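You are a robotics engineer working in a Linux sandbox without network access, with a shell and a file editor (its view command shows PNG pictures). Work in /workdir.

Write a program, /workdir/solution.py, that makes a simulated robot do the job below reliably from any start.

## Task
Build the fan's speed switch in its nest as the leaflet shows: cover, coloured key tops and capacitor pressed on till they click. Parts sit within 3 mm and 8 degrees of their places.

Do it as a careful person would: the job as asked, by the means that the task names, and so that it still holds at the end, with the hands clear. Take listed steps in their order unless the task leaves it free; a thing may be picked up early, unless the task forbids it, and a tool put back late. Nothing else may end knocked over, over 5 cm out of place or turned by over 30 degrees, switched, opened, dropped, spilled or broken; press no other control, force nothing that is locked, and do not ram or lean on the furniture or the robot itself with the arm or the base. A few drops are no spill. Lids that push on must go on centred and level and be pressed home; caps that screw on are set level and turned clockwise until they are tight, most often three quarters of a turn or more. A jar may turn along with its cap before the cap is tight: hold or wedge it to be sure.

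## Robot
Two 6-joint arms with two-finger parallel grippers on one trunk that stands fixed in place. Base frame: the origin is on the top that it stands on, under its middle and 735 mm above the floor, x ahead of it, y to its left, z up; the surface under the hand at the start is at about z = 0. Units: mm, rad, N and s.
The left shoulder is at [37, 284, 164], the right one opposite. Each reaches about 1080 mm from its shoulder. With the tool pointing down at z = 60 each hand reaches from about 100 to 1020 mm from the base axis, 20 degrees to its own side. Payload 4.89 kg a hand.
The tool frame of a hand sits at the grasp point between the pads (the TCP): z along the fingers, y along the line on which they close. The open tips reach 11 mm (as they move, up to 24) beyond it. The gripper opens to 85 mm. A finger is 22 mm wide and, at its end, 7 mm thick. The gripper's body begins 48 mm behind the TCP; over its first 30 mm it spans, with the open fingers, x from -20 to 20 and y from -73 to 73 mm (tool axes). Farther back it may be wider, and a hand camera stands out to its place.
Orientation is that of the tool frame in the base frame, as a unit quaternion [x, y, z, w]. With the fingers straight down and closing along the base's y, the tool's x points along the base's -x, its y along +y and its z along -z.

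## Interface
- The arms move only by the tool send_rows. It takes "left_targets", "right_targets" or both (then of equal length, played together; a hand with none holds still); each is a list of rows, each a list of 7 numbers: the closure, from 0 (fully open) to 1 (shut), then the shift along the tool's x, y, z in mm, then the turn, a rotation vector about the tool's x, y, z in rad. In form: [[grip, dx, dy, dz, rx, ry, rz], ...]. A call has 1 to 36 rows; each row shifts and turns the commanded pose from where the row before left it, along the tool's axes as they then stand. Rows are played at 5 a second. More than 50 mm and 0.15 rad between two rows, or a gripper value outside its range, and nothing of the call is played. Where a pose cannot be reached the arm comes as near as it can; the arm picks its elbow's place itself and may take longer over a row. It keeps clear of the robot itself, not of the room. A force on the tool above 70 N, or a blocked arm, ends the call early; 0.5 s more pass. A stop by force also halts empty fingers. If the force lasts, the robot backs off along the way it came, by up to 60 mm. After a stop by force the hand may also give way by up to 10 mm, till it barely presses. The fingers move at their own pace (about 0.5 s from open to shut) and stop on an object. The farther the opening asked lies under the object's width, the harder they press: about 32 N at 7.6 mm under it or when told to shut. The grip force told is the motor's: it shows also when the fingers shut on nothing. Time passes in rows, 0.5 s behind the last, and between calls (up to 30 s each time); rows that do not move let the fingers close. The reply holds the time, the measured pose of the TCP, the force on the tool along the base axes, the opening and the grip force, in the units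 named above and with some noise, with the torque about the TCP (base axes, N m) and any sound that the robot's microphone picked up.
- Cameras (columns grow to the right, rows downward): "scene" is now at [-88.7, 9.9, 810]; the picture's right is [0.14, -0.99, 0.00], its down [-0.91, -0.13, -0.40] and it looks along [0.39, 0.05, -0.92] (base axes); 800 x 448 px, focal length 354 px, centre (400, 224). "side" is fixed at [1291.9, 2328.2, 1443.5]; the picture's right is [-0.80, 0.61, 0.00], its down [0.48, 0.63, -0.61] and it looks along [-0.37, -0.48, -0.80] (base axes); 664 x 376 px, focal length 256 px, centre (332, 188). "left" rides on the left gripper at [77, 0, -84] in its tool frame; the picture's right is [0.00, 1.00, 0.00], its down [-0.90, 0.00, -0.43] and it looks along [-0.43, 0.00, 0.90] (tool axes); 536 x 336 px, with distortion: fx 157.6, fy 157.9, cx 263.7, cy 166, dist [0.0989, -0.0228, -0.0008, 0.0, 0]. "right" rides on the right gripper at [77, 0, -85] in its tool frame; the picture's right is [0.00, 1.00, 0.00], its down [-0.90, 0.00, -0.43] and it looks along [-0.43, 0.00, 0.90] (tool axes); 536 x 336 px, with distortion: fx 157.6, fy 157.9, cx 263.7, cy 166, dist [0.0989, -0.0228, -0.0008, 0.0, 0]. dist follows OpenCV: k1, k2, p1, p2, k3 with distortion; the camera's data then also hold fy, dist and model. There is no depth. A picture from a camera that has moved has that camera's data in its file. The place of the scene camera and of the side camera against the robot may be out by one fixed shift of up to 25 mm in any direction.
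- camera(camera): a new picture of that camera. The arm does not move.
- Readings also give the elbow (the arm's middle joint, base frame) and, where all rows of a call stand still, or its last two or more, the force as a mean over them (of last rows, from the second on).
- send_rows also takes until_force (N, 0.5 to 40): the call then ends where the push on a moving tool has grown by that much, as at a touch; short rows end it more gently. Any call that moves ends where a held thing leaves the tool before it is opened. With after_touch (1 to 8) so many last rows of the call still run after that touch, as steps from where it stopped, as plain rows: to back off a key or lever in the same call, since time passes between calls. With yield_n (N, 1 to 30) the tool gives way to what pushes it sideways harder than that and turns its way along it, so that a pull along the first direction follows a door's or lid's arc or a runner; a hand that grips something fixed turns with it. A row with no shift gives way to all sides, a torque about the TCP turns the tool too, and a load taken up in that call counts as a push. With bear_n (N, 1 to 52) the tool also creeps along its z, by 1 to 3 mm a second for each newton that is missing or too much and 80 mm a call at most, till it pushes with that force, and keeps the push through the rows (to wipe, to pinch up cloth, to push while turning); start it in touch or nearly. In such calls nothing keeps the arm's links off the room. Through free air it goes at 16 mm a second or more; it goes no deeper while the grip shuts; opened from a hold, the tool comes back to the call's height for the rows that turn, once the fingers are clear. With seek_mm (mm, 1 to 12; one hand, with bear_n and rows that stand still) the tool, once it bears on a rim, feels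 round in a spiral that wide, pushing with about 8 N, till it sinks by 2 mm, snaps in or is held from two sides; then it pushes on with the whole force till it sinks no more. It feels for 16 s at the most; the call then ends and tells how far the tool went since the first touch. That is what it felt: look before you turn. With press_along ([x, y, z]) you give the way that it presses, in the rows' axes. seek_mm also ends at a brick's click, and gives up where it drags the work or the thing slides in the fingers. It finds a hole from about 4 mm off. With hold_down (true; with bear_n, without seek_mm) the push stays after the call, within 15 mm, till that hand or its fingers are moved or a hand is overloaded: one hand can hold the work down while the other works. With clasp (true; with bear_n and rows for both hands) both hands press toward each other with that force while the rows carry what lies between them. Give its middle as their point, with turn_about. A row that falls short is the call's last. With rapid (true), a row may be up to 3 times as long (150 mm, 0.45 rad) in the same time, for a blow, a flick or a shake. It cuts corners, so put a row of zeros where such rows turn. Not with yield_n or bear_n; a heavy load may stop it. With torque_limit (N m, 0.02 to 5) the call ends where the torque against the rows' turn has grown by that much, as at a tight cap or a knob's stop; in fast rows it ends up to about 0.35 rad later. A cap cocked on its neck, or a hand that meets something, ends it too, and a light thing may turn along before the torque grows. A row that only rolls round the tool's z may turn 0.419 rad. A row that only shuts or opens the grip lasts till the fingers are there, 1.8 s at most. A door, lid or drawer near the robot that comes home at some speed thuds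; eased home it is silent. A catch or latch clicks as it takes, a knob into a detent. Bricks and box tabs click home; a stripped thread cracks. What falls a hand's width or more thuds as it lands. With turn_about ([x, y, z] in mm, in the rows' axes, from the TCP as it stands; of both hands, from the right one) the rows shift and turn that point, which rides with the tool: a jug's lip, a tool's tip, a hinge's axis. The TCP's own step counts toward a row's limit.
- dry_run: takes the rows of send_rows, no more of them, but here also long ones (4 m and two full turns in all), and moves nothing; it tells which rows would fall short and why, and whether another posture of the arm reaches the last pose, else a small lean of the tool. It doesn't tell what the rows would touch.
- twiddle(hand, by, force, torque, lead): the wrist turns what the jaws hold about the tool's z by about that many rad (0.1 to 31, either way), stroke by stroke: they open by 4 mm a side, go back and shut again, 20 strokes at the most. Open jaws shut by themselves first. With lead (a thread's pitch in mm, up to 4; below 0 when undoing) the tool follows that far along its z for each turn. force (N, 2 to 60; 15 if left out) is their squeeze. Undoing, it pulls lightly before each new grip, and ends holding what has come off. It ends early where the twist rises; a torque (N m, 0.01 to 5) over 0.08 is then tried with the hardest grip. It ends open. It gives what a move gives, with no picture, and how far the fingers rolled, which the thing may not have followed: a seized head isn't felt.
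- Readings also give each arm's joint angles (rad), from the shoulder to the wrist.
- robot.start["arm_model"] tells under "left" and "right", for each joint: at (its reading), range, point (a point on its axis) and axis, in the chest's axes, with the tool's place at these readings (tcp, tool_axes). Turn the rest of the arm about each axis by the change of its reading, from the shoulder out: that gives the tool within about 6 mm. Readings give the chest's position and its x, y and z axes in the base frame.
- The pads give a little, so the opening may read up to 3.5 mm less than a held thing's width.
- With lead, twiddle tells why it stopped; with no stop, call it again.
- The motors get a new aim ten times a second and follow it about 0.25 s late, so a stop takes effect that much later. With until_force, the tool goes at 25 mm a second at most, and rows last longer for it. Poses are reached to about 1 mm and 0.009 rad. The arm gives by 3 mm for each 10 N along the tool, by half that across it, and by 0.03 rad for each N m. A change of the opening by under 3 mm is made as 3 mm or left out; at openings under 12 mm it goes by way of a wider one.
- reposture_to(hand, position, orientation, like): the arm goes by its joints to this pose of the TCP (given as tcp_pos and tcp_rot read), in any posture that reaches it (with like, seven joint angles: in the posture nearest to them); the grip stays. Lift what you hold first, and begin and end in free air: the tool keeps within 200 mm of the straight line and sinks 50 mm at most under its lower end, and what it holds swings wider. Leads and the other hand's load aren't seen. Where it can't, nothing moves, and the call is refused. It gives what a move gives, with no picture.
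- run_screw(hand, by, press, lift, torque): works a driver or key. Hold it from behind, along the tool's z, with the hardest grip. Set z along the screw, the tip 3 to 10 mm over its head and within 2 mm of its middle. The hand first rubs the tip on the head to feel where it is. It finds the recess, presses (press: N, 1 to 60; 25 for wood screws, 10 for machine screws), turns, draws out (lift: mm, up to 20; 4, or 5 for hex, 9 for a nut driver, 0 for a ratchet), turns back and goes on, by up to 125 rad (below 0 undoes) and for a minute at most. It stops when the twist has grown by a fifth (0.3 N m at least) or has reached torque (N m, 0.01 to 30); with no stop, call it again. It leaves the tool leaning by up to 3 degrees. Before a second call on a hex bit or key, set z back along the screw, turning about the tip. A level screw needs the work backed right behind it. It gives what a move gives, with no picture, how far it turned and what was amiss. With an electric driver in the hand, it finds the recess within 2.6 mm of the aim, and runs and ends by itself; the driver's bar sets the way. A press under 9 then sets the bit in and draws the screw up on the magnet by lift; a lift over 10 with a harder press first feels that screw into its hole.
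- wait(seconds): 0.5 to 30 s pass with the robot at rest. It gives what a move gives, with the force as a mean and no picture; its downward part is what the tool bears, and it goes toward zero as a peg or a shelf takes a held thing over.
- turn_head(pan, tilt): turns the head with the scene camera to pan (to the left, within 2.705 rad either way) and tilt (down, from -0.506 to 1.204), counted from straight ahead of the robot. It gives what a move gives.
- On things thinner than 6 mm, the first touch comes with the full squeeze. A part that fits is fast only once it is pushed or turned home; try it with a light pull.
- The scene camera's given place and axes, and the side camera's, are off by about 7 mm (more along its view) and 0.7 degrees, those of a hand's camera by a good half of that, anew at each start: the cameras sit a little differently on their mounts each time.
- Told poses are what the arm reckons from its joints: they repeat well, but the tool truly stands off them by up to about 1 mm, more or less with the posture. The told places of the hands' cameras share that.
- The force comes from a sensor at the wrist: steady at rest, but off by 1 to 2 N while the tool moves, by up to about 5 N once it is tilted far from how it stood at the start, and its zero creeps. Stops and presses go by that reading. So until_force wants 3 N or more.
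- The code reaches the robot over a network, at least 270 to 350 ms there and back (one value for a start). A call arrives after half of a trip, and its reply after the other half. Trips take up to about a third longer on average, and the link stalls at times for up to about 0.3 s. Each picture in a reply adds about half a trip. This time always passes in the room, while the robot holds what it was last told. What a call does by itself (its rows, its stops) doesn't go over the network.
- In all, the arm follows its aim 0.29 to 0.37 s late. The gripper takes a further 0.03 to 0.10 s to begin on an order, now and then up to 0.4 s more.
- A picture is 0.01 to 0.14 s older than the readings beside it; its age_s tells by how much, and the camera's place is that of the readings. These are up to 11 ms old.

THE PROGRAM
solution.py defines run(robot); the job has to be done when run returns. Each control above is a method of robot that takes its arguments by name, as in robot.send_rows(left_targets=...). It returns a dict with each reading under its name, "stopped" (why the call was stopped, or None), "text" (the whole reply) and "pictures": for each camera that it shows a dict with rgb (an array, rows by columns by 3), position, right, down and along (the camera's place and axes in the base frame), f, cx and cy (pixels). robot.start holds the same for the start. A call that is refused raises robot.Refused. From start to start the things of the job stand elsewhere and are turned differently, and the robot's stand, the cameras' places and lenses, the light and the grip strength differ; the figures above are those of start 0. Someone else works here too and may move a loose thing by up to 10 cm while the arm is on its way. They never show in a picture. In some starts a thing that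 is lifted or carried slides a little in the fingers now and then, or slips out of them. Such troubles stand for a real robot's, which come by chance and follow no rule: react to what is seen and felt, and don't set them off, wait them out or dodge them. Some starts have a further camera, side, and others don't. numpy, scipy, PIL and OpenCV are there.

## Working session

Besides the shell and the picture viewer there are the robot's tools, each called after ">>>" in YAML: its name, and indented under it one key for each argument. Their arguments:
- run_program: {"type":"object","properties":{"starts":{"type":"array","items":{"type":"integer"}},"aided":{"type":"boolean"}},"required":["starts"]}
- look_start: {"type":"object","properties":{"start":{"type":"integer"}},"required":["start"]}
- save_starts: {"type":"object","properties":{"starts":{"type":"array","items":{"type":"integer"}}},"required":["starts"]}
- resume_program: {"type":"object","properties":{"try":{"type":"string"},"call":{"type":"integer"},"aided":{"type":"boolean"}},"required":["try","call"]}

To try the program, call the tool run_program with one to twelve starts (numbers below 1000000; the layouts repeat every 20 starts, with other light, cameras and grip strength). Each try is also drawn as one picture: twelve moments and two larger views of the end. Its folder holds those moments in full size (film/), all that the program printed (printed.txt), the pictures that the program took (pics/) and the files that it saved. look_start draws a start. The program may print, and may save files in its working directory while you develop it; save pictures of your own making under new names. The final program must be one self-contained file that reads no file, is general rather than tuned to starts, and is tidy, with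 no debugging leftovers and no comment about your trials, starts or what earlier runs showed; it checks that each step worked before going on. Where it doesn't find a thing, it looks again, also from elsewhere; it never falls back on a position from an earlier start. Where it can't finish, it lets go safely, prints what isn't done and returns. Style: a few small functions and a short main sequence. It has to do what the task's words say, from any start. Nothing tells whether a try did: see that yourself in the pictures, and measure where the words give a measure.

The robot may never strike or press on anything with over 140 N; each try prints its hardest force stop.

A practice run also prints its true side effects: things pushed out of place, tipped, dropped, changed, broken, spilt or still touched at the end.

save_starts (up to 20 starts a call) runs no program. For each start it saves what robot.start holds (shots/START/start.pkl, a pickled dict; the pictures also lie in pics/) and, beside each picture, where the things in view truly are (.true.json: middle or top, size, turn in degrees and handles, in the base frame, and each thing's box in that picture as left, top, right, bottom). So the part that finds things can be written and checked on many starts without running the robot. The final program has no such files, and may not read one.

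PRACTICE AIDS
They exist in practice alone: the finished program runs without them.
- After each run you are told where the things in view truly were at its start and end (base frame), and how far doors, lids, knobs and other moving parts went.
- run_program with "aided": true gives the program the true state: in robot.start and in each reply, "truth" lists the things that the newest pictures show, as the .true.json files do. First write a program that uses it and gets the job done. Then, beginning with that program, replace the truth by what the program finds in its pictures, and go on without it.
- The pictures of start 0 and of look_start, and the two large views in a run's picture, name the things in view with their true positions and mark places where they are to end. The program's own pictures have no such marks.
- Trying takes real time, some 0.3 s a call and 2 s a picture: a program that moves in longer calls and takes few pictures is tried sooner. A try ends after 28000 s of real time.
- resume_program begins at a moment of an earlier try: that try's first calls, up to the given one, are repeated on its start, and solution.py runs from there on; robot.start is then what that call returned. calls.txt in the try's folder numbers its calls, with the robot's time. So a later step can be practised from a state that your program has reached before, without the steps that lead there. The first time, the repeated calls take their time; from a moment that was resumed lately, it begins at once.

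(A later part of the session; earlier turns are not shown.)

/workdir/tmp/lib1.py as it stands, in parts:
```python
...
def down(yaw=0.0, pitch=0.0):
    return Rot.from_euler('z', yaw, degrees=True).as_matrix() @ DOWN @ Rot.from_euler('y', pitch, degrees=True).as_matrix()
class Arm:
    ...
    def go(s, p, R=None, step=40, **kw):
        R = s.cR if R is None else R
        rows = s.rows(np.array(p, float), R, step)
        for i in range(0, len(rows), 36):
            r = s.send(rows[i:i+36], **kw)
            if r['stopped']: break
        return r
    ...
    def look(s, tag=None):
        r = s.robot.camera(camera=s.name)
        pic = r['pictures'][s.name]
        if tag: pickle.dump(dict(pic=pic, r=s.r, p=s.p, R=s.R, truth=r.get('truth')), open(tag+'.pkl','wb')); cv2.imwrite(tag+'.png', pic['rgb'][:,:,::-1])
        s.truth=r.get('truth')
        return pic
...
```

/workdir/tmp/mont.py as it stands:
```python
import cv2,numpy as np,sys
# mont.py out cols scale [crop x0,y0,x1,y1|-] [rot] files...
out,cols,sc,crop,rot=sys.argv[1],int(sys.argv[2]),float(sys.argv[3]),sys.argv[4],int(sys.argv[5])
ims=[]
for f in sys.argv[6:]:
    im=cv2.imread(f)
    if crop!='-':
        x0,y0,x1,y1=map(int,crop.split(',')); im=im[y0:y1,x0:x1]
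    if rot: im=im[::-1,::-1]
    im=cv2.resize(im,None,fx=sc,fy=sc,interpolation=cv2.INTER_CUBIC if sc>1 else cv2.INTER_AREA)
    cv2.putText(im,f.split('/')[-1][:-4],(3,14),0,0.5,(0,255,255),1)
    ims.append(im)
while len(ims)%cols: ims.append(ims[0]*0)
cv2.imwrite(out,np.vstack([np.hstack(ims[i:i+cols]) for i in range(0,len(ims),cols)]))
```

```bash
cd /workdir
cat tmp/lib1.py > solution.py; cat >> solution.py <<'E'
def run(robot):
    L, R = Arm(robot,'left'), Arm(robot,'right')
    for a,s in ((L,1),(R,-1)):
        a.go([a.p[0],a.p[1],max(a.p[2],330)]); a.grip=0.97; a.go([400,s*380,300],down())
    for a,s in ((L,1),(R,-1)):
        for i,(x,y,pitch) in enumerate([(400,330,8),(225,330,22),(215,110,15),(400,110,8)]):
            T=down(0,pitch); a.go(np.array([x,s*y,235])-T@[77,0,-84],T); a.look(f'{a.name}{i}')
        a.go([400,s*380,300],down())
E
```

```text
(no output)
```

>>> run_program:
  starts: [0,1,2,3,4,5,6,7,8,9]
  aided: true

```text
start 0: the program ran to its end; ended at 35 s after 22 calls; force stops 0; side effects: none; picture: runs/007_start0/film.png
truly, at the start (base frame, mm): latch bar middle [380.0, 190.0, 19.0], turned -90.0 degrees; contact strip middle [325.0, 190.0, 19.0], turned -90.0 degrees; key plunger middle [250.0, -172.0, 29.0], turned 89.0 degrees; key plunger middle [192.0, -260.0, 29.0], turned 62.0 degrees; key plunger middle [133.0, -248.0, 17.0], turned 116.0 degrees; key plunger middle [198.0, -384.0, 29.0], turned 132.0 degrees; red key top middle [459.0, -2.0, 19.0], turned -1.0 degrees; white key top middle [374.0, -89.0, 19.0], turned 12.0 degrees; yellow key top middle [402.0, -308.0, 19.0], turned -100.0 degrees; green key top middle [461.0, -220.0, 19.0], turned -9.0 degrees; switch cover middle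 [341.0, -296.0, 25.0], turned 78.0 degrees; run capacitor middle [392.0, 305.0, 20.0], turned 9.0 degrees; speed switch leaflet middle [586.0, -13.0, 133.0], turned -89.0 degrees; switch housing middle [310.0, -20.0, 29.0], turned -90.0 degrees; speed switch board middle [310.0, 0.0, 11.0], turned -90.0 degrees
truly, at the end (base frame, mm): latch bar middle [380.0, 190.0, 19.0], turned -90.0 degrees; contact strip middle [325.0, 190.0, 19.0], turned -90.0 degrees; key plunger middle [250.0, -172.0, 29.0], turned 89.0 degrees; key plunger middle [192.0, -260.0, 29.0], turned 62.0 degrees; key plunger middle [133.0, -248.0, 17.0], turned 116.0 degrees; key plunger middle [198.0, -384.0, 29.0], turned 132.0 degrees; red key top middle [459.0, -2.0, 19.0], turned -1.0 degrees; white key top middle [374.0, -89.0, 19.0], turned 12.0 degrees; yellow key top middle [402.0, -308.0, 19.0], turned -100.0 degrees; green key top middle [461.0, -220.0, 19.0], turned -9.0 degrees; switch cover middle [341.0, -296.0, 25.0], turned 78.0 degrees; run capacitor middle [392.0, 305.0, 20.0], turned 9.0 degrees

start 1: the program ran to its end; ended at 33 s after 22 calls; force stops 0; side effects: none; picture: runs/007_start1/film.png
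truly, at the start (base frame, mm): latch bar middle [430.0, 240.0, 19.0], turned -90.0 degrees; contact strip middle [375.0, 240.0, 19.0], turned -90.0 degrees; key plunger middle [185.0, -163.0, 17.0], turned 104.0 degrees; key plunger middle [295.0, -219.0, 29.0], turned -168.0 degrees; key plunger middle [241.0, -199.0, 29.0], turned -132.0 degrees; key plunger middle [277.0, -325.0, 29.0], turned -105.0 degrees; red key top middle [337.0, 226.0, 19.0], turned 101.0 degrees; white key top middle [496.0, 36.0, 19.0], turned 3.0 degrees; yellow key top middle [416.0, -313.0, 19.0], turned 13.0 degrees; green key top middle [357.0, -265.0, 19.0], turned 37.0 degrees; switch cover middle [462.0, -214.0, 25.0], turned -47.0 degrees; run capacitor middle [410.0, 433.0, 20.0], turned 95.0 degrees; speed switch leaflet middle [632.0, 50.0, 133.0], turned -90.0 degrees; switch housing middle [360.0, 30.0, 29.0], turned -90.0 degrees; speed switch board middle [360.0, 50.0, 11.0], turned -90.0 degrees
truly, at the end (base frame, mm): latch bar middle [430.0, 240.0, 19.0], turned -90.0 degrees; contact strip middle [375.0, 240.0, 19.0], turned -90.0 degrees; key plunger middle [185.0, -163.0, 17.0], turned 104.0 degrees; key plunger middle [295.0, -219.0, 29.0], turned -168.0 degrees; key spring middle [297.0, 273.0, 24.0], turned -22.0 degrees; key plunger middle [241.0, -199.0, 29.0], turned -132.0 degrees; key spring middle [273.0, -53.0, 24.0], turned -78.0 degrees; key plunger middle [277.0, -325.0, 29.0], turned -105.0 degrees; red key top middle [337.0, 226.0, 19.0], turned 101.0 degrees; white key top middle [496.0, 36.0, 19.0], turned 3.0 degrees; yellow key top middle [416.0, -313.0, 19.0], turned 13.0 degrees; green key top middle [357.0, -265.0, 19.0], turned 37.0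 degrees; switch cover middle [462.0, -214.0, 25.0], turned -47.0 degrees; run capacitor middle [410.0, 433.0, 20.0], turned 95.0 degrees; speed switch board middle [360.0, 50.0, 11.0], turned -90.0 degrees

start 2: the program ran to its end; ended at 32 s after 22 calls; force stops 0; side effects: none; picture: runs/007_start2/film.png
truly, at the start (base frame, mm): latch bar middle [380.0, 190.0, 19.0], turned -90.0 degrees; contact strip middle [325.0, 190.0, 19.0], turned -90.0 degrees; key plunger middle [204.0, -249.0, 29.0], turned 4.0 degrees; key plunger middle [249.0, -243.0, 29.0], turned -168.0 degrees; key plunger middle [129.0, -165.0, 17.0], turned 94.0 degrees; key plunger middle [161.0, -322.0, 29.0], turned -38.0 degrees; red key top middle [451.0, -22.0, 19.0], turned -164.0 degrees; white key top middle [373.0, -100.0, 19.0], turned -52.0 degrees; yellow key top middle [294.0, -268.0, 19.0], turned 113.0 degrees; green key top middle [306.0, -390.0, 19.0], turned 63.0 degrees; switch cover middle [346.0, -255.0, 25.0], turned -91.0 degrees; run capacitor middle [408.0, 320.0, 20.0], turned -127.0 degrees; speed switch leaflet middle [582.0, 0.0, 133.0], turned -90.0 degrees; speed switch board middle [310.0, 0.0, 11.0], turned -90.0 degrees; switch housing middle [310.0, -20.0, 29.0], turned -90.0 degrees
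truly, at the end (base frame, mm): latch bar middle [380.0, 190.0, 19.0], turned -90.0 degrees; contact strip middle [325.0, 190.0, 19.0], turned -90.0 degrees; key plunger middle [204.0, -249.0, 29.0], turned 4.0 degrees; key plunger middle [249.0, -243.0, 29.0], turned -168.0 degrees; key plunger middle [129.0, -165.0, 17.0], turned 94.0 degrees; red key top middle [451.0, -22.0, 19.0], turned -164.0 degrees; white key top middle [373.0, -100.0, 19.0], turned -52.0 degrees; yellow key top middle [294.0, -268.0, 19.0], turned 113.0 degrees; green key top middle [306.0, -390.0, 19.0], turned 63.0 degrees; switch cover middle [346.0, -255.0, 25.0], turned -91.0 degrees; run capacitor middle [408.0, 320.0, 20.0], turned -127.0 degrees

start 3: the program ran to its end; ended at 35 s after 22 calls; force stops 0; side effects: none; picture: runs/007_start3/film.png
truly, at the start (base frame, mm): latch bar middle [380.0, 190.0, 19.0], turned -90.0 degrees; contact strip middle [325.0, 190.0, 19.0], turned -90.0 degrees; key plunger middle [240.0, -126.0, 29.0], turned 6.0 degrees; key plunger middle [131.0, -179.0, 17.0], turned 72.0 degrees; key plunger middle [186.0, -171.0, 29.0], turned 167.0 degrees; key plunger middle [223.0, -357.0, 29.0], turned -173.0 degrees; red key top middle [404.0, -51.0, 19.0], turned -139.0 degrees; white key top middle [451.0, -33.0, 19.0], turned -55.0 degrees; yellow key top middle [341.0, -377.0, 19.0], turned 134.0 degrees; green key top middle [316.0, -261.0, 19.0], turned 150.0 degrees; switch cover middle [385.0, -220.0, 25.0], turned -90.0 degrees; run capacitor middle [324.0, 392.0, 20.0], turned -36.0 degrees; speed switch leaflet middle [582.0, 0.0, 133.0], turned -90.0 degrees; switch housing middle [310.0, -20.0, 29.0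], turned -90.0 degrees; speed switch board middle [310.0, 0.0, 11.0], turned -90.0 degrees
truly, at the end (base frame, mm): latch bar middle [380.0, 190.0, 19.0], turned -90.0 degrees; contact strip middle [325.0, 190.0, 19.0], turned -90.0 degrees; key plunger middle [240.0, -126.0, 29.0], turned 6.0 degrees; key plunger middle [131.0, -179.0, 17.0], turned 72.0 degrees; key plunger middle [186.0, -171.0, 29.0], turned 167.0 degrees; key plunger middle [223.0, -357.0, 29.0], turned -173.0 degrees; red key top middle [404.0, -51.0, 19.0], turned -139.0 degrees; white key top middle [451.0, -33.0, 19.0], turned -55.0 degrees; yellow key top middle [341.0, -377.0, 19.0], turned 134.0 degrees; green key top middle [316.0, -261.0, 19.0], turned 150.0 degrees; switch cover middle [385.0, -220.0, 25.0], turned -90.0 degrees; run capacitor middle [324.0, 392.0, 20.0], turned -36.0 degrees

start 4: the program ran to its end; ended at 34 s after 22 calls; force stops 0; side effects: none; picture: runs/007_start4/film.png
truly, at the start (base frame, mm): latch bar middle [430.0, 190.0, 19.0], turned -90.0 degrees; contact strip middle [375.0, 190.0, 19.0], turned -90.0 degrees; key plunger middle [297.0, -231.0, 29.0], turned 97.0 degrees; key plunger middle [308.0, -284.0, 29.0], turned -154.0 degrees; key plunger middle [233.0, -193.0, 29.0], turned -65.0 degrees; red key top middle [387.0, -198.0, 19.0], turned 34.0 degrees; white key top middle [488.0, -89.0, 19.0], turned 74.0 degrees; yellow key top middle [352.0, -238.0, 19.0], turned -176.0 degrees; green key top middle [375.0, -350.0, 19.0], turned -54.0 degrees; switch cover middle [473.0, -254.0, 25.0], turned -178.0 degrees; run capacitor middle [348.0, 408.0, 20.0], turned 92.0 degrees; speed switch leaflet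 middle [632.0, 0.0, 133.0], turned -90.0 degrees; switch housing middle [360.0, -20.0, 29.0], turned -90.0 degrees; speed switch board middle [360.0, 0.0, 11.0], turned -90.0 degrees
truly, at the end (base frame, mm): latch bar middle [430.0, 190.0, 19.0], turned -90.0 degrees; contact strip middle [375.0, 190.0, 19.0], turned -90.0 degrees; key plunger middle [297.0, -231.0, 29.0], turned 97.0 degrees; key plunger middle [308.0, -284.0, 29.0], turned -154.0 degrees; key spring middle [306.0, 161.0, 24.0], turned 162.0 degrees; key plunger middle [233.0, -193.0, 29.0], turned -65.0 degrees; key plunger middle [164.0, -347.0, 7.0], turned -94.0 degrees; red key top middle [387.0, -198.0, 19.0], turned 34.0 degrees; white key top middle [488.0, -89.0, 19.0], turned 74.0 degrees; yellow key top middle [352.0, -238.0, 19.0], turned -176.0 degrees; green key top middle [375.0, -350.0, 19.0], turned -54.0 degrees; switch cover middle [473.0, -254.0, 25.0], turned -178.0 degrees; run capacitor middle [348.0, 408.0, 20.0], turned 92.0 degrees

start 5: the program ran to its end; ended at 33 s after 22 calls; force stops 0; side effects: none; picture: runs/007_start5/film.png
truly, at the start (base frame, mm): latch bar middle [380.0, 190.0, 19.0], turned -90.0 degrees; contact strip middle [325.0, 190.0, 19.0], turned -90.0 degrees; key plunger middle [136.0, -235.0, 17.0], turned -42.0 degrees; key plunger middle [191.0, -232.0, 29.0], turned -132.0 degrees; key plunger middle [178.0, -142.0, 29.0], turned -70.0 degrees; key plunger middle [225.0, -338.0, 29.0], turned -74.0 degrees; red key top middle [462.0, 64.0, 19.0], turned 76.0 degrees; white key top middle [409.0, -146.0, 19.0], turned -107.0 degrees; yellow key top middle [296.0, -396.0, 19.0], turned -139.0 degrees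; green key top middle [283.0, -324.0, 19.0], turned -104.0 degrees; switch cover middle [372.0, -274.0, 25.0], turned -56.0 degrees; run capacitor middle [298.0, 295.0, 20.0], turned -49.0 degrees; speed switch leaflet middle [584.0, 107.0, 133.0], turned -91.0 degrees; speed switch board middle [310.0, 0.0, 11.0], turned -90.0 degrees; switch housing middle [310.0, -20.0, 29.0], turned -90.0 degrees
truly, at the end (base frame, mm): latch bar middle [380.0, 190.0, 19.0], turned -90.0 degrees; contact strip middle [325.0, 190.0, 19.0], turned -90.0 degrees; key plunger middle [136.0, -235.0, 17.0], turned -42.0 degrees; key plunger middle [191.0, -232.0, 29.0], turned -132.0 degrees; key plunger middle [178.0, -142.0, 29.0], turned -70.0 degrees; key plunger middle [225.0, -338.0, 29.0], turned -74.0 degrees; red key top middle [462.0, 64.0, 19.0], turned 76.0 degrees; white key top middle [409.0, -146.0, 19.0], turned -107.0 degrees; yellow key top middle [296.0, -396.0, 19.0], turned -139.0 degrees; green key top middle [283.0, -324.0, 19.0], turned -104.0 degrees; switch cover middle [372.0, -274.0, 25.0], turned -56.0 degrees; run capacitor middle [298.0, 295.0, 20.0], turned -49.0 degrees; speed switch leaflet middle [584.0, 107.0, 133.0], turned -91.0 degrees

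start 6: the program ran to its end; ended at 34 s after 22 calls; force stops 0; side effects: none; picture: runs/007_start6/film.png
truly, at the start (base frame, mm): latch bar middle [380.0, 140.0, 19.0], turned -90.0 degrees; contact strip middle [325.0, 140.0, 19.0], turned -90.0 degrees; key plunger middle [232.0, -368.0, 29.0], turned 125.0 degrees; key plunger middle [136.0, -297.0, 17.0], turned 75.0 degrees; key plunger middle [141.0, -191.0, 17.0], turned -167.0 degrees; key plunger middle [171.0, -376.0, 29.0], turned -173.0 degrees; red key top middle [396.0, -175.0, 19.0], turned 159.0 degrees; white key top middle [417.0, -6.0, 19.0], turned 142.0 degrees; yellow key top middle [327.0, -424.0, 19.0], turned -91.0 degrees; green key top middle [291.0, -436.0, 19.0], turned -49.0 degrees; switch cover middle [385.0, -340.0, 25.0], turned 110.0 degrees; run capacitor middle [400.0, 241.0, 20.0], turned -27.0 degrees; speed switch leaflet middle [582.0, -50.0, 133.0], turned -90.0 degrees; switch housing middle [310.0, -70.0, 29.0], turned -90.0 degrees; speed switch board middle [310.0, -50.0, 11.0], turned -90.0 degrees
truly, at the end (base frame, mm): latch bar middle [380.0, 140.0, 19.0], turned -90.0 degrees; contact strip middle [325.0, 140.0, 19.0], turned -90.0 degrees; key plunger middle [232.0, -368.0, 29.0], turned 125.0 degrees; key spring middle [235.0, 117.0, 24.0], turned 98.0 degrees; key plunger middle [141.0, -191.0, 17.0], turned -167.0 degrees; red key top middle [396.0, -175.0, 19.0], turned 159.0 degrees; white key top middle [417.0, -6.0, 19.0], turned 142.0 degrees; yellow key top middle [327.0, -424.0, 19.0], turned -91.0 degrees; green key top middle [291.0, -436.0, 19.0], turned -49.0 degrees; switch cover middle [385.0, -340.0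, 25.0], turned 110.0 degrees; run capacitor middle [400.0, 241.0, 20.0], turned -27.0 degrees; switch housing middle [310.0, -70.0, 29.0], turned -90.0 degrees; speed switch leaflet middle [582.0, -50.0, 133.0], turned -90.0 degrees

start 7: the program ran to its end; ended at 32 s after 22 calls; force stops 0; side effects: none; picture: runs/007_start7/film.png
truly, at the start (base frame, mm): latch bar middle [430.0, 140.0, 19.0], turned -90.0 degrees; contact strip middle [375.0, 140.0, 19.0], turned -90.0 degrees; key plunger middle [281.0, -317.0, 29.0], turned 112.0 degrees; key plunger middle [224.0, -244.0, 29.0], turned -82.0 degrees; key plunger middle [298.0, -387.0, 29.0], turned -15.0 degrees; key plunger middle [227.0, -419.0, 29.0], turned 160.0 degrees; red key top middle [414.0, -268.0, 19.0], turned 155.0 degrees; white key top middle [464.0, -120.0, 19.0], turned -50.0 degrees; yellow key top middle [345.0, -300.0, 19.0], turned -90.0 degrees; green key top middle [486.0, -279.0, 19.0], turned 163.0 degrees; switch cover middle [464.0, -370.0, 25.0], turned 38.0 degrees; run capacitor middle [425.0, 303.0, 20.0], turned -28.0 degrees; speed switch leaflet middle [632.0, -51.0, 133.0], turned -90.0 degrees; speed switch board middle [360.0, -50.0, 11.0], turned -90.0 degrees; switch housing middle [360.0, -70.0, 29.0], turned -90.0 degrees
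truly, at the end (base frame, mm): latch bar middle [430.0, 140.0, 19.0], turned -90.0 degrees; contact strip middle [375.0, 140.0, 19.0], turned -90.0 degrees; key plunger middle [281.0, -317.0, 29.0], turned 112.0 degrees; key plunger middle [224.0, -244.0, 29.0], turned -82.0 degrees; key plunger middle [298.0, -387.0, 29.0], turned -15.0 degrees; key spring middle [296.0, 353.0, 24.0], turned 145.0 degrees; key plunger middle [227.0, -419.0, 29.0], turned 160.0 degrees; red key top middle [414.0, -268.0, 19.0], turned 155.0 degrees; white key top middle [464.0, -120.0, 19.0], turned -50.0 degrees; yellow key top middle [345.0, -300.0, 19.0], turned -90.0 degrees; green key top middle [486.0, -279.0, 19.0], turned 163.0 degrees; switch cover middle [464.0, -370.0, 25.0], turned 38.0 degrees; run capacitor middle [425.0, 303.0, 20.0], turned -28.0 degrees; switch housing middle [360.0, -70.0, 29.0], turned -90.0 degrees; speed switch board middle [360.0, -50.0, 11.0], turned -90.0 degrees

start 8: the program ran to its end; ended at 33 s after 22 calls; force stops 0; side effects: none; picture: runs/007_start8/film.png
truly, at the start (base frame, mm): latch bar middle [430.0, 190.0, 19.0], turned -90.0 degrees; contact strip middle [375.0, 190.0, 19.0], turned -90.0 degrees; key plunger middle [308.0, -184.0, 29.0], turned -90.0 degrees; red key top middle [411.0, -165.0, 19.0], turned -23.0 degrees; white key top middle [487.0, -11.0, 19.0], turned 137.0 degrees; yellow key top middle [361.0, -244.0, 19.0], turned -135.0 degrees; green key top middle [502.0, -242.0, 19.0], turned 140.0 degrees; switch cover middle [487.0, -301.0, 25.0], turned 7.0 degrees; run capacitor middle [515.0, 272.0, 20.0], turned 12.0 degrees; speed switch leaflet middle [632.0, 0.0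, 133.0], turned -90.0 degrees; speed switch board middle [360.0, 0.0, 11.0], turned -90.0 degrees; switch housing middle [360.0, -20.0, 29.0], turned -90.0 degrees
truly, at the end (base frame, mm): latch bar middle [430.0, 190.0, 19.0], turned -90.0 degrees; contact strip middle [375.0, 190.0, 19.0], turned -90.0 degrees; key plunger middle [308.0, -184.0, 29.0], turned -90.0 degrees; key plunger middle [207.0, -140.0, 29.0], turned 179.0 degrees; key plunger middle [240.0, -155.0, 29.0], turned 151.0 degrees; key spring middle [176.0, -153.0, 12.0], turned -28.0 degrees; key plunger middle [270.0, -377.0, 29.0], turned 71.0 degrees; red key top middle [411.0, -165.0, 19.0], turned -23.0 degrees; white key top middle [487.0, -11.0, 19.0], turned 137.0 degrees; yellow key top middle [361.0, -244.0, 19.0], turned -135.0 degrees; green key top middle [502.0, -242.0, 19.0], turned 140.0 degrees; switch cover middle [487.0, -301.0, 25.0], turned 7.0 degrees; run capacitor middle [515.0, 272.0, 20.0], turned 12.0 degrees

start 9: the program ran to its end; ended at 33 s after 22 calls; force stops 0; side effects: none; picture: runs/007_start9/film.png
truly, at the start (base frame, mm): latch bar middle [430.0, 140.0, 19.0], turned -90.0 degrees; contact strip middle [375.0, 140.0, 19.0], turned -90.0 degrees; key plunger middle [232.0, -177.0, 29.0], turned -173.0 degrees; key plunger middle [303.0, -140.0, 29.0], turned -76.0 degrees; key plunger middle [309.0, -225.0, 29.0], turned 119.0 degrees; key plunger middle [187.0, -338.0, 17.0], turned 45.0 degrees; red key top middle [480.0, -113.0, 19.0], turned -96.0 degrees; white key top middle [353.0, -186.0, 19.0], turned 75.0 degrees; yellow key top middle [331.0, -399.0, 19.0], turned 0.0 degrees; green key top middle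 [483.0, -340.0, 19.0], turned 83.0 degrees; switch cover middle [423.0, -349.0, 25.0], turned -77.0 degrees; run capacitor middle [418.0, 349.0, 20.0], turned 8.0 degrees; speed switch leaflet middle [632.0, -50.0, 133.0], turned -90.0 degrees; switch housing middle [360.0, -70.0, 29.0], turned -90.0 degrees; speed switch board middle [360.0, -50.0, 11.0], turned -90.0 degrees
truly, at the end (base frame, mm): latch bar middle [430.0, 140.0, 19.0], turned -90.0 degrees; contact strip middle [375.0, 140.0, 19.0], turned -90.0 degrees; key spring middle [283.0, 314.0, 24.0], turned -115.0 degrees; key plunger middle [232.0, -177.0, 29.0], turned -173.0 degrees; key plunger middle [303.0, -140.0, 29.0], turned -76.0 degrees; key spring middle [301.0, 199.0, 24.0], turned 9.0 degrees; key plunger middle [309.0, -225.0, 29.0], turned 119.0 degrees; key plunger middle [187.0, -338.0, 17.0], turned 45.0 degrees; red key top middle [480.0, -113.0, 19.0], turned -96.0 degrees; white key top middle [353.0, -186.0, 19.0], turned 75.0 degrees; yellow key top middle [331.0, -399.0, 19.0], turned 0.0 degrees; green key top middle [483.0, -340.0, 19.0], turned 83.0 degrees; switch cover middle [423.0, -349.0, 25.0], turned -77.0 degrees; run capacitor middle [418.0, 349.0, 20.0], turned 8.0 degrees; switch housing middle [360.0, -70.0, 29.0], turned -90.0 degrees; speed switch board middle [360.0, -50.0, 11.0], turned -90.0 degrees
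```

>>> run_program:
  starts: [10,11,12,13,14,15,16,17,18,19]
  aided: true

```text
start 10: the program ran to its end; ended at 32 s after 22 calls; force stops 0; side effects: none; picture: runs/008_start10/film.png
truly, at the start (base frame, mm): latch bar middle [430.0, 240.0, 19.0], turned -90.0 degrees; contact strip middle [375.0, 240.0, 19.0], turned -90.0 degrees; key plunger middle [184.0, -149.0, 17.0], turned 151.0 degrees; key plunger middle [170.0, -178.0, 7.0], turned 57.0 degrees; key plunger middle [265.0, -105.0, 29.0], turned -2.0 degrees; red key top middle [457.0, -44.0, 19.0], turned -146.0 degrees; white key top middle [385.0, -102.0, 19.0], turned 76.0 degrees; yellow key top middle [364.0, -254.0, 19.0], turned -61.0 degrees; green key top middle [370.0, -317.0, 19.0], turned -126.0 degrees; switch cover middle [450.0, -183.0, 25.0], turned 76.0 degrees; run capacitor middle [334.0, 350.0, 20.0], turned 151.0 degrees; speed switch leaflet middle [632.0, 50.0, 133.0], turned -90.0 degrees; switch housing middle [360.0, 30.0, 29.0], turned -90.0 degrees; speed switch board middle [360.0, 50.0, 11.0], turned -90.0 degrees
truly, at the end (base frame, mm): latch bar middle [430.0, 240.0, 19.0], turned -90.0 degrees; contact strip middle [375.0, 240.0, 19.0], turned -90.0 degrees; key plunger middle [184.0, -149.0, 17.0], turned 151.0 degrees; key plunger middle [170.0, -178.0, 7.0], turned 57.0 degrees; key plunger middle [265.0, -105.0, 29.0], turned -2.0 degrees; key spring middle [284.0, 276.0, 24.0], turned 92.0 degrees; key plunger middle [218.0, -295.0, 29.0], turned 53.0 degrees; red key top middle [457.0, -44.0, 19.0], turned -146.0 degrees; white key top middle [385.0, -102.0, 19.0], turned 76.0 degrees; yellow key top middle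 [364.0, -254.0, 19.0], turned -61.0 degrees; green key top middle [370.0, -317.0, 19.0], turned -126.0 degrees; switch cover middle [450.0, -183.0, 25.0], turned 76.0 degrees; run capacitor middle [334.0, 350.0, 20.0], turned 151.0 degrees; speed switch board middle [360.0, 50.0, 11.0], turned -90.0 degrees

start 11: the program ran to its end; ended at 34 s after 22 calls; force stops 0; side effects: none; picture: runs/008_start11/film.png
truly, at the start (base frame, mm): latch bar middle [430.0, 190.0, 19.0], turned -90.0 degrees; contact strip middle [375.0, 190.0, 19.0], turned -90.0 degrees; key plunger middle [304.0, -369.0, 29.0], turned -64.0 degrees; key spring middle [310.0, 288.0, 24.0], turned 79.0 degrees; red key top middle [464.0, -55.0, 19.0], turned -107.0 degrees; white key top middle [435.0, -175.0, 19.0], turned 128.0 degrees; yellow key top middle [483.0, -229.0, 19.0], turned -84.0 degrees; green key top middle [514.0, -280.0, 19.0], turned 120.0 degrees; switch cover middle [393.0, -365.0, 25.0], turned 155.0 degrees; run capacitor middle [326.0, 336.0, 20.0], turned -150.0 degrees; speed switch leaflet middle [632.0, 0.0, 133.0], turned -90.0 degrees; speed switch board middle [360.0, 0.0, 11.0], turned -90.0 degrees; switch housing middle [360.0, -20.0, 29.0], turned -90.0 degrees
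truly, at the end (base frame, mm): latch bar middle [430.0, 190.0, 19.0], turned -90.0 degrees; contact strip middle [375.0, 190.0, 19.0], turned -90.0 degrees; key plunger middle [236.0, -163.0, 29.0], turned 29.0 degrees; key plunger middle [304.0, -369.0, 29.0], turned -64.0 degrees; key spring middle [310.0, 288.0, 24.0], turned 79.0 degrees; key plunger middle [188.0, -213.0, 17.0], turned -169.0 degrees; key plunger middle [215.0, -298.0, 29.0], turned -28.0 degrees; red key top middle [464.0, -55.0, 19.0], turned -107.0 degrees; white key top middle [435.0, -175.0, 19.0], turned 128.0 degrees; yellow key top middle [483.0, -229.0, 19.0], turned -84.0 degrees; green key top middle [514.0, -280.0, 19.0], turned 120.0 degrees; switch cover middle [393.0, -365.0, 25.0], turned 155.0 degrees; run capacitor middle [326.0, 336.0, 20.0], turned -150.0 degrees

start 12: the program ran to its end; ended at 35 s after 22 calls; force stops 0; side effects: none; picture: runs/008_start12/film.png
truly, at the start (base frame, mm): latch bar middle [430.0, 140.0, 19.0], turned -90.0 degrees; contact strip middle [375.0, 140.0, 19.0], turned -90.0 degrees; key plunger middle [286.0, -412.0, 29.0], turned -154.0 degrees; key plunger middle [202.0, -233.0, 29.0], turned 47.0 degrees; red key top middle [496.0, -200.0, 19.0], turned 76.0 degrees; white key top middle [445.0, -151.0, 19.0], turned 52.0 degrees; yellow key top middle [483.0, -284.0, 19.0], turned 3.0 degrees; green key top middle [363.0, -295.0, 19.0], turned 21.0 degrees; switch cover middle [448.0, -387.0, 25.0], turned -131.0 degrees; run capacitor middle [505.0, 200.0, 20.0], turned -40.0 degrees; speed switch leaflet middle [634.0, -69.0, 133.0], turned -90.0 degrees; switch housing middle [360.0, -70.0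, 29.0], turned -90.0 degrees; speed switch board middle [360.0, -50.0, 11.0], turned -90.0 degrees
truly, at the end (base frame, mm): latch bar middle [430.0, 140.0, 19.0], turned -90.0 degrees; contact strip middle [375.0, 140.0, 19.0], turned -90.0 degrees; key spring middle [278.0, 288.0, 24.0], turned -111.0 degrees; key plunger middle [286.0, -412.0, 29.0], turned -154.0 degrees; key plunger middle [202.0, -233.0, 29.0], turned 47.0 degrees; key spring middle [276.0, 171.0, 24.0], turned -139.0 degrees; key plunger middle [280.0, -198.0, 29.0], turned 42.0 degrees; key spring middle [291.0, 122.0, 24.0], turned -50.0 degrees; key plunger middle [201.0, -382.0, 29.0], turned 106.0 degrees; red key top middle [496.0, -200.0, 19.0], turned 76.0 degrees; white key top middle [445.0, -151.0, 19.0], turned 52.0 degrees; yellow key top middle [483.0, -284.0, 19.0], turned 3.0 degrees; green key top middle [363.0, -295.0, 19.0], turned 21.0 degrees; switch cover middle [448.0, -387.0, 25.0], turned -131.0 degrees; run capacitor middle [505.0, 200.0, 20.0], turned -40.0 degrees; switch housing middle [360.0, -70.0, 29.0], turned -90.0 degrees

start 13: the program ran to its end; ended at 34 s after 22 calls; force stops 0; side effects: none; picture: runs/008_start13/film.png
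truly, at the start (base frame, mm): latch bar middle [430.0, 240.0, 19.0], turned -90.0 degrees; contact strip middle [375.0, 240.0, 19.0], turned -90.0 degrees; key plunger middle [232.0, -116.0, 29.0], turned 30.0 degrees; key plunger middle [299.0, -300.0, 29.0], turned -38.0 degrees; key plunger middle [252.0, -192.0, 29.0], turned -45.0 degrees; key plunger middle [222.0, -313.0, 29.0], turned 9.0 degrees; red key top middle [464.0, 39.0, 19.0], turned 173.0 degrees; white key top middle [458.0, 116.0, 19.0], turned 103.0 degrees; yellow key top middle [509.0, -196.0, 19.0], turned 67.0 degrees; green key top middle [474.0, -265.0, 19.0], turned 57.0 degrees; switch cover middle [410.0, -260.0, 25.0], turned -93.0 degrees; run capacitor middle [448.0, 361.0, 20.0], turned 180.0 degrees; speed switch leaflet middle [632.0, 50.0, 133.0], turned -90.0 degrees; speed switch board middle [360.0, 50.0, 11.0], turned -90.0 degrees; switch housing middle [360.0, 30.0, 29.0], turned -90.0 degrees
truly, at the end (base frame, mm): latch bar middle [430.0, 240.0, 19.0], turned -90.0 degrees; contact strip middle [375.0, 240.0, 19.0], turned -90.0 degrees; key plunger middle [232.0, -116.0, 29.0], turned 30.0 degrees; key plunger middle [299.0, -300.0, 29.0], turned -38.0 degrees; key spring middle [285.0, -65.0, 24.0], turned 87.0 degrees; key plunger middle [252.0, -192.0, 29.0], turned -45.0 degrees; key spring middle [291.0, 224.0, 24.0], turned -142.0 degrees; key plunger middle [222.0, -313.0, 29.0], turned 9.0 degrees; red key top middle [464.0, 39.0, 19.0], turned 173.0 degrees; white key top middle [458.0, 116.0, 19.0], turned 103.0 degrees; yellow key top middle [509.0, -196.0, 19.0], turned 67.0 degrees; green key top middle [474.0, -265.0, 19.0], turned 57.0 degrees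; switch cover middle [410.0, -260.0, 25.0], turned -93.0 degrees; run capacitor middle [448.0, 361.0, 20.0], turned 180.0 degrees; speed switch board middle [360.0, 50.0, 11.0], turned -90.0 degrees

start 14: the program ran to its end; ended at 33 s after 22 calls; force stops 0; side effects: none; picture: runs/008_start14/film.png
truly, at the start (base frame, mm): latch bar middle [430.0, 240.0, 19.0], turned -90.0 degrees; contact strip middle [375.0, 240.0, 19.0], turned -90.0 degrees; key plunger middle [302.0, -45.0, 29.0], turned 38.0 degrees; key plunger middle [249.0, -324.0, 29.0], turned -92.0 degrees; red key top middle [452.0, -49.0, 19.0], turned 59.0 degrees; white key top middle [451.0, -119.0, 19.0], turned -64.0 degrees; yellow key top middle [410.0, -319.0, 19.0], turned 52.0 degrees; green key top middle [373.0, -276.0, 19.0], turned -172.0 degrees; switch cover middle [466.0, -255.0, 25.0], turned -10.0 degrees; run capacitor middle [338.0, 301.0, 20.0], turned -163.0 degrees; speed switch leaflet middle [636.0, 66.0, 133.0], turned -91.0 degrees; speed switch board middle [360.0, 50.0, 11.0], turned -90.0 degrees; switch housing middle [360.0, 30.0, 29.0], turned -90.0 degrees
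truly, at the end (base frame, mm): latch bar middle [430.0, 240.0, 19.0], turned -90.0 degrees; contact strip middle [375.0, 240.0, 19.0], turned -90.0 degrees; key plunger middle [302.0, -45.0, 29.0], turned 38.0 degrees; key plunger middle [240.0, -206.0, 29.0], turned -72.0 degrees; key spring middle [294.0, 276.0, 24.0], turned 87.0 degrees; key plunger middle [235.0, -73.0, 29.0], turned 75.0 degrees; key plunger middle [249.0, -324.0, 29.0], turned -92.0 degrees; red key top middle [452.0, -49.0, 19.0], turned 59.0 degrees; white key top middle [451.0, -119.0, 19.0], turned -64.0 degrees; yellow key top middle [410.0, -319.0, 19.0], turned 52.0 degrees; green key top middle [373.0, -276.0, 19.0], turned -172.0 degrees; switch cover middle [466.0, -255.0, 25.0], turned -10.0 degrees; run capacitor middle [338.0, 301.0, 20.0], turned -163.0 degrees; speed switch board middle [360.0, 50.0, 11.0], turned -90.0 degrees; speed switch leaflet middle [636.0, 66.0, 133.0], turned -91.0 degrees

start 15: the program ran to its end; ended at 31 s after 22 calls; force stops 0; side effects: none; picture: runs/008_start15/film.png
truly, at the start (base frame, mm): latch bar middle [430.0, 140.0, 19.0], turned -90.0 degrees; contact strip middle [375.0, 140.0, 19.0], turned -90.0 degrees; key plunger middle [288.0, -168.0, 29.0], turned -76.0 degrees; key spring middle [288.0, 108.0, 24.0], turned -54.0 degrees; key plunger middle [208.0, -200.0, 29.0], turned -93.0 degrees; key plunger middle [207.0, -329.0, 29.0], turned -19.0 degrees; red key top middle [473.0, -179.0, 19.0], turned -77.0 degrees; white key top middle [428.0, -260.0, 19.0], turned 140.0 degrees; yellow key top middle [425.0, -302.0, 19.0], turned -165.0 degrees; green key top middle [383.0, -316.0, 19.0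], turned -126.0 degrees; switch cover middle [369.0, -442.0, 25.0], turned -151.0 degrees; run capacitor middle [381.0, 377.0, 17.0], turned 90.0 degrees; speed switch leaflet middle [632.0, -50.0, 133.0], turned -90.0 degrees; speed switch board middle [360.0, -50.0, 11.0], turned -90.0 degrees; switch housing middle [360.0, -70.0, 29.0], turned -90.0 degrees
truly, at the end (base frame, mm): latch bar middle [430.0, 140.0, 19.0], turned -90.0 degrees; contact strip middle [375.0, 140.0, 19.0], turned -90.0 degrees; key plunger middle [288.0, -168.0, 29.0], turned -76.0 degrees; key plunger middle [174.0, -297.0, 7.0], turned 124.0 degrees; key spring middle [288.0, 108.0, 24.0], turned -54.0 degrees; key plunger middle [208.0, -200.0, 29.0], turned -93.0 degrees; key spring middle [309.0, 260.0, 24.0], turned 117.0 degrees; key plunger middle [207.0, -329.0, 29.0], turned -19.0 degrees; red key top middle [473.0, -179.0, 19.0], turned -77.0 degrees; white key top middle [428.0, -260.0, 19.0], turned 140.0 degrees; yellow key top middle [425.0, -302.0, 19.0], turned -165.0 degrees; green key top middle [383.0, -316.0, 19.0], turned -126.0 degrees; switch cover middle [369.0, -442.0, 25.0], turned -151.0 degrees; run capacitor middle [381.0, 377.0, 17.0], turned 90.0 degrees; switch housing middle [360.0, -70.0, 29.0], turned -90.0 degrees; speed switch board middle [360.0, -50.0, 11.0], turned -90.0 degrees

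start 16: the program ran to its end; ended at 32 s after 22 calls; force stops 0; side effects: none; picture: runs/008_start16/film.png
truly, at the start (base frame, mm): latch bar middle [430.0, 240.0, 19.0], turned -90.0 degrees; contact strip middle [375.0, 240.0, 19.0], turned -90.0 degrees; key plunger middle [307.0, -119.0, 29.0], turned 167.0 degrees; red key top middle [375.0, -120.0, 19.0], turned 35.0 degrees; white key top middle [460.0, 86.0, 19.0], turned 102.0 degrees; yellow key top middle [356.0, -253.0, 19.0], turned 73.0 degrees; green key top middle [354.0, -305.0, 19.0], turned -150.0 degrees; switch cover middle [455.0, -251.0, 25.0], turned -162.0 degrees; run capacitor middle [321.0, 235.0, 20.0], turned 35.0 degrees; speed switch leaflet middle [636.0, 41.0, 133.0], turned -90.0 degrees; switch housing middle [360.0, 30.0, 29.0], turned -90.0 degrees; speed switch board middle [360.0, 50.0, 11.0], turned -90.0 degrees
truly, at the end (base frame, mm): latch bar middle [430.0, 240.0, 19.0], turned -90.0 degrees; contact strip middle [375.0, 240.0, 19.0], turned -90.0 degrees; key plunger middle [294.0, -164.0, 29.0], turned -37.0 degrees; key plunger middle [307.0, -119.0, 29.0], turned 167.0 degrees; key spring middle [297.0, -25.0, 24.0], turned 0.0 degrees; key plunger middle [223.0, -157.0, 29.0], turned -58.0 degrees; key plunger middle [271.0, -232.0, 29.0], turned 11.0 degrees; red key top middle [375.0, -120.0, 19.0], turned 35.0 degrees; white key top middle [460.0, 86.0, 19.0], turned 102.0 degrees; yellow key top middle [356.0, -253.0, 19.0], turned 73.0 degrees; green key top middle [354.0, -305.0, 19.0], turned -150.0 degrees; switch cover middle [455.0, -251.0, 25.0], turned -162.0 degrees; run capacitor middle [321.0, 235.0, 20.0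], turned 35.0 degrees; speed switch board middle [360.0, 50.0, 11.0], turned -90.0 degrees

start 17: the program ran to its end; ended at 32 s after 22 calls; force stops 0; side effects: none; picture: runs/008_start17/film.png
truly, at the start (base frame, mm): latch bar middle [430.0, 240.0, 19.0], turned -90.0 degrees; contact strip middle [375.0, 240.0, 19.0], turned -90.0 degrees; key plunger middle [216.0, -75.0, 29.0], turned 28.0 degrees; key plunger middle [231.0, -177.0, 29.0], turned -25.0 degrees; key spring middle [275.0, 250.0, 24.0], turned -90.0 degrees; key plunger middle [294.0, -317.0, 29.0], turned 109.0 degrees; key plunger middle [228.0, -286.0, 29.0], turned 57.0 degrees; red key top middle [489.0, -68.0, 19.0], turned 53.0 degrees; white key top middle [467.0, 9.0, 19.0], turned 95.0 degrees; yellow key top middle [438.0, -285.0, 19.0], turned 76.0 degrees; green key top middle [331.0, -340.0, 19.0], turned 177.0 degrees; switch cover middle [461.0, -192.0, 25.0], turned -176.0 degrees; run capacitor middle [317.0, 343.0, 20.0], turned 70.0 degrees; speed switch leaflet middle [632.0, 50.0, 133.0], turned -90.0 degrees; speed switch board middle [360.0, 50.0, 11.0], turned -90.0 degrees; switch housing middle [360.0, 30.0, 29.0], turned -90.0 degrees
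truly, at the end (base frame, mm): latch bar middle [430.0, 240.0, 19.0], turned -90.0 degrees; contact strip middle [375.0, 240.0, 19.0], turned -90.0 degrees; key plunger middle [216.0, -75.0, 29.0], turned 28.0 degrees; key plunger middle [231.0, -177.0, 29.0], turned -25.0 degrees; key plunger middle [294.0, -317.0, 29.0], turned 109.0 degrees; key plunger middle [228.0, -286.0, 29.0], turned 57.0 degrees; red key top middle [489.0, -68.0, 19.0], turned 53.0 degrees; white key top middle [467.0, 9.0, 19.0], turned 95.0 degrees; yellow key top middle [438.0, -285.0, 19.0], turned 76.0 degrees; green key top middle [331.0, -340.0, 19.0], turned 177.0 degrees; switch cover middle [461.0, -192.0, 25.0], turned -176.0 degrees; run capacitor middle [317.0, 343.0, 20.0], turned 70.0 degrees; speed switch board middle [360.0, 50.0, 11.0], turned -90.0 degrees

start 18: the program ran to its end; ended at 33 s after 22 calls; force stops 0; side effects: none; picture: runs/008_start18/film.png
truly, at the start (base frame, mm): latch bar middle [430.0, 240.0, 19.0], turned -90.0 degrees; contact strip middle [375.0, 240.0, 19.0], turned -90.0 degrees; key plunger middle [283.0, -52.0, 29.0], turned 113.0 degrees; key plunger middle [226.0, -125.0, 29.0], turned 15.0 degrees; key plunger middle [288.0, -245.0, 29.0], turned 65.0 degrees; key plunger middle [180.0, -228.0, 17.0], turned 158.0 degrees; red key top middle [498.0, -1.0, 19.0], turned -23.0 degrees; white key top middle [477.0, -60.0, 19.0], turned 63.0 degrees; yellow key top middle [447.0, -213.0, 19.0], turned -145.0 degrees; green key top middle [371.0, -197.0, 19.0], turned 98.0 degrees; switch cover middle [363.0, -330.0, 25.0], turned -17.0 degrees; run capacitor middle [496.0, 273.0, 20.0], turned 71.0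 degrees; speed switch leaflet middle [638.0, 72.0, 133.0], turned -90.0 degrees; switch housing middle [360.0, 30.0, 29.0], turned -90.0 degrees; speed switch board middle [360.0, 50.0, 11.0], turned -90.0 degrees
truly, at the end (base frame, mm): latch bar middle [430.0, 240.0, 19.0], turned -90.0 degrees; contact strip middle [375.0, 240.0, 19.0], turned -90.0 degrees; key spring middle [275.0, 411.0, 24.0], turned -75.0 degrees; key plunger middle [283.0, -52.0, 29.0], turned 113.0 degrees; key plunger middle [226.0, -125.0, 29.0], turned 15.0 degrees; key plunger middle [288.0, -245.0, 29.0], turned 65.0 degrees; key spring middle [291.0, 363.0, 24.0], turned 28.0 degrees; key plunger middle [180.0, -228.0, 17.0], turned 158.0 degrees; red key top middle [498.0, -1.0, 19.0], turned -23.0 degrees; white key top middle [477.0, -60.0, 19.0], turned 63.0 degrees; yellow key top middle [447.0, -213.0, 19.0], turned -145.0 degrees; green key top middle [371.0, -197.0, 19.0], turned 98.0 degrees; switch cover middle [363.0, -330.0, 25.0], turned -17.0 degrees; run capacitor middle [496.0, 273.0, 20.0], turned 71.0 degrees; speed switch leaflet middle [638.0, 72.0, 133.0], turned -90.0 degrees; speed switch board middle [360.0, 50.0, 11.0], turned -90.0 degrees

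start 19: the program ran to its end; ended at 32 s after 22 calls; force stops 0; side effects: none; picture: runs/008_start19/film.png
truly, at the start (base frame, mm): latch bar middle [380.0, 190.0, 19.0], turned -90.0 degrees; contact strip middle [325.0, 190.0, 19.0], turned -90.0 degrees; key spring middle [155.0, 282.0, 24.0], turned 33.0 degrees; key plunger middle [231.0, -319.0, 29.0], turned 85.0 degrees; key spring middle [196.0, 304.0, 24.0], turned -161.0 degrees; key plunger middle [222.0, -99.0, 29.0], turned 66.0 degrees; key plunger middle [180.0, -244.0, 29.0], turned 3.0 degrees; key plunger middle [199.0, -278.0, 29.0], turned 2.0 degrees; red key top middle [389.0, -183.0, 19.0], turned 107.0 degrees; white key top middle [416.0, -94.0, 19.0], turned 70.0 degrees; yellow key top middle [338.0, -230.0, 19.0], turned -91.0 degrees; green key top middle [303.0, -393.0, 19.0], turned 10.0 degrees; switch cover middle [441.0, -229.0, 25.0], turned -94.0 degrees; run capacitor middle [271.0, 355.0, 20.0], turned 13.0 degrees; speed switch leaflet middle [587.0, -16.0, 133.0], turned -91.0 degrees
truly, at the end (base frame, mm): latch bar middle [380.0, 190.0, 19.0], turned -90.0 degrees; contact strip middle [325.0, 190.0, 19.0], turned -90.0 degrees; key plunger middle [231.0, -319.0, 29.0], turned 85.0 degrees; key plunger middle [222.0, -99.0, 29.0], turned 66.0 degrees; key spring middle [239.0, 203.0, 24.0], turned -15.0 degrees; key plunger middle [180.0, -244.0, 29.0], turned 3.0 degrees; key plunger middle [199.0, -278.0, 29.0], turned 2.0 degrees; red key top middle [389.0, -183.0, 19.0], turned 107.0 degrees; white key top middle [416.0, -94.0, 19.0], turned 70.0 degrees; yellow key top middle [338.0, -230.0, 19.0], turned -91.0 degrees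; green key top middle [303.0, -393.0, 19.0], turned 10.0 degrees; switch cover middle [441.0, -229.0, 25.0], turned -94.0 degrees; run capacitor middle [271.0, 355.0, 20.0], turned 13.0 degrees
```

```bash
cd /workdir
python3 - <<'E'
import pickle,glob,json,numpy as np
T={}
for s in range(20):
    d=glob.glob(f'runs/00[78]_start{s}')[0]; th={}
    for f in sorted(glob.glob(d+'/*.pkl')):
        for t in pickle.load(open(f,'rb'))['truth']: th[(t['name'],tuple(t['centre']))]=t
    T[s]=list(th.values())
    o=[]
    for n in ['key spring','key plunger']:
        o.append(n[4:]+' '+' '.join(f"({int(t['centre'][0])},{int(t['centre'][1])},{int(t['centre'][2])}"+(f" t{t['tilt']}" if t['tilt'] else '')+f" d{int(np.hypot(t['centre'][0]-60,abs(t['centre'][1])-420))})" for t in T[s] if t['name']==n))
    print(s,' | '.join(o))
pickle.dump(T,open('tmp/truth.pkl','wb'))
E
grep -h ">>" runs/00[78]*/printed.txt | sort | uniq -c | head; R=runs/008_start15; python3 tmp/mont.py tmp/a.png 4 0.92 0,0,536,250 1 $R/left?.png $R/right?.png runs/007_start6/left?.png runs/007_start6/right?.png
```

```text
0 spring (234,389,24 d176) (182,370,24 d131) (246,346,24 d200) (132,220,12 d212) | plunger (250,-172,29 d312) (192,-260,29 d207) (133,-248,17 d186) (198,-384,29 d142)
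1 spring (297,273,24 d278) (183,353,12 d140) (240,361,24 d189) (273,-53,24 d424) | plunger (185,-163,17 d285) (295,-219,29 d309) (241,-199,29 d285) (277,-325,29 d236)
2 spring (134,332,5 t90 d114) (130,299,5 t90 d139) (251,331,24 d210) (136,216,12 d217) | plunger (204,-249,29 d223) (249,-243,29 d258) (129,-165,17 d264) (161,-322,29 d140)
3 spring (173,355,24 d130) (127,244,12 d188) (184,230,24 d226) (256,224,24 d277) | plunger (240,-126,29 d344) (131,-179,17 d251) (186,-171,29 d279) (223,-357,29 d174)
4 spring (306,161,24 d357) (250,345,24 d204) (224,254,24 d233) (193,225,12 d236) | plunger (297,-231,29 d303) (308,-284,29 d282) (233,-193,29 d285) (164,-347,7 t102 d127)
5 spring (206,322,24 d175) (196,349,24 d153) (225,200,24 d275) (127,-122,12 d305) | plunger (136,-235,17 d200) (191,-232,29 d229) (178,-142,29 d302) (225,-338,29 d184)
6 spring (197,198,24 d260) (200,309,24 d178) (235,117,24 d349) (140,174,12 d258) | plunger (232,-368,29 d179) (136,-297,17 d144) (141,-191,17 d242) (171,-376,29 d119)
7 spring (296,353,24 d245) (189,248,12 d215) (238,254,24 d243) (243,165,24 d313) | plunger (281,-317,29 d243) (224,-244,29 d240) (298,-387,29 d240) (227,-419,29 d167)
8 spring (191,281,12 d191) (234,363,24 d183) (269,228,24 d283) (176,-153,12 d291) | plunger (308,-184,29 d342) (207,-140,29 d316) (240,-155,29 d320) (270,-377,29 d214)
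9 spring (283,314,24 d246) (301,199,24 d326) (246,298,24 d222) (188,174,12 d277) | plunger (232,-177,29 d297) (303,-140,29 d370) (309,-225,29 d316) (187,-338,17 d151)
10 spring (272,435,24 d212) (284,276,24 d266) (209,367,24 d158) (185,251,12 d210) | plunger (184,-149,17 d298) (170,-178,7 t102 d265) (265,-105,29 d375) (218,-295,29 d201)
11 spring (310,288,24 d282) (175,291,12 d172) (233,382,24 d177) (181,212,12 d240) | plunger (304,-369,29 d249) (236,-163,29 d311) (188,-213,17 d243) (215,-298,29 d197)
12 spring (278,288,24 d254) (276,171,24 d329) (291,122,24 d377) (227,244,24 d242) | plunger (286,-412,29 d226) (202,-233,29 d234) (280,-198,29 d312) (201,-382,29 d146)
13 spring (291,224,24 d302) (193,368,12 d142) (249,323,24 d212) (285,-65,24 d420) | plunger (232,-116,29 d349) (299,-300,29 d267) (252,-192,29 d298) (222,-313,29 d194)
14 spring (294,276,24 d274) (185,363,12 d137) (194,302,12 d178) (216,269,24 d217) | plunger (302,-45,29 d446) (249,-324,29 d211) (240,-206,29 d279) (235,-73,29 d388)
15 spring (288,108,24 d386) (309,260,24 d295) (206,304,24 d186) (189,276,12 d193) | plunger (288,-168,29 d339) (208,-200,29 d265) (207,-329,29 d172) (174,-297,7 t102 d167)
16 spring (252,372,24 d197) (221,302,24 d199) (297,-25,24 d460) (222,275,24 d217) | plunger (294,-164,29 d346) (307,-119,29 d389) (223,-157,29 d309) (271,-232,29 d282)
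17 spring (220,399,24 d161) (230,352,24 d183) (275,250,24 d274) (219,266,24 d221) | plunger (216,-75,29 d378) (231,-177,29 d297) (294,-317,29 d255) (228,-286,29 d214)
18 spring (275,411,24 d215) (291,363,24 d237) (246,433,24 d186) (246,262,24 d244) | plunger (283,-52,29 d430) (226,-125,29 d338) (288,-245,29 d287) (180,-228,17 d226)
19 spring (155,282,24 d167) (196,304,24 d178) (239,203,24 d281) (209,211,24 d256) | plunger (231,-319,29 d198) (222,-99,29 d359) (180,-244,29 d213) (199,-278,29 d198)
```

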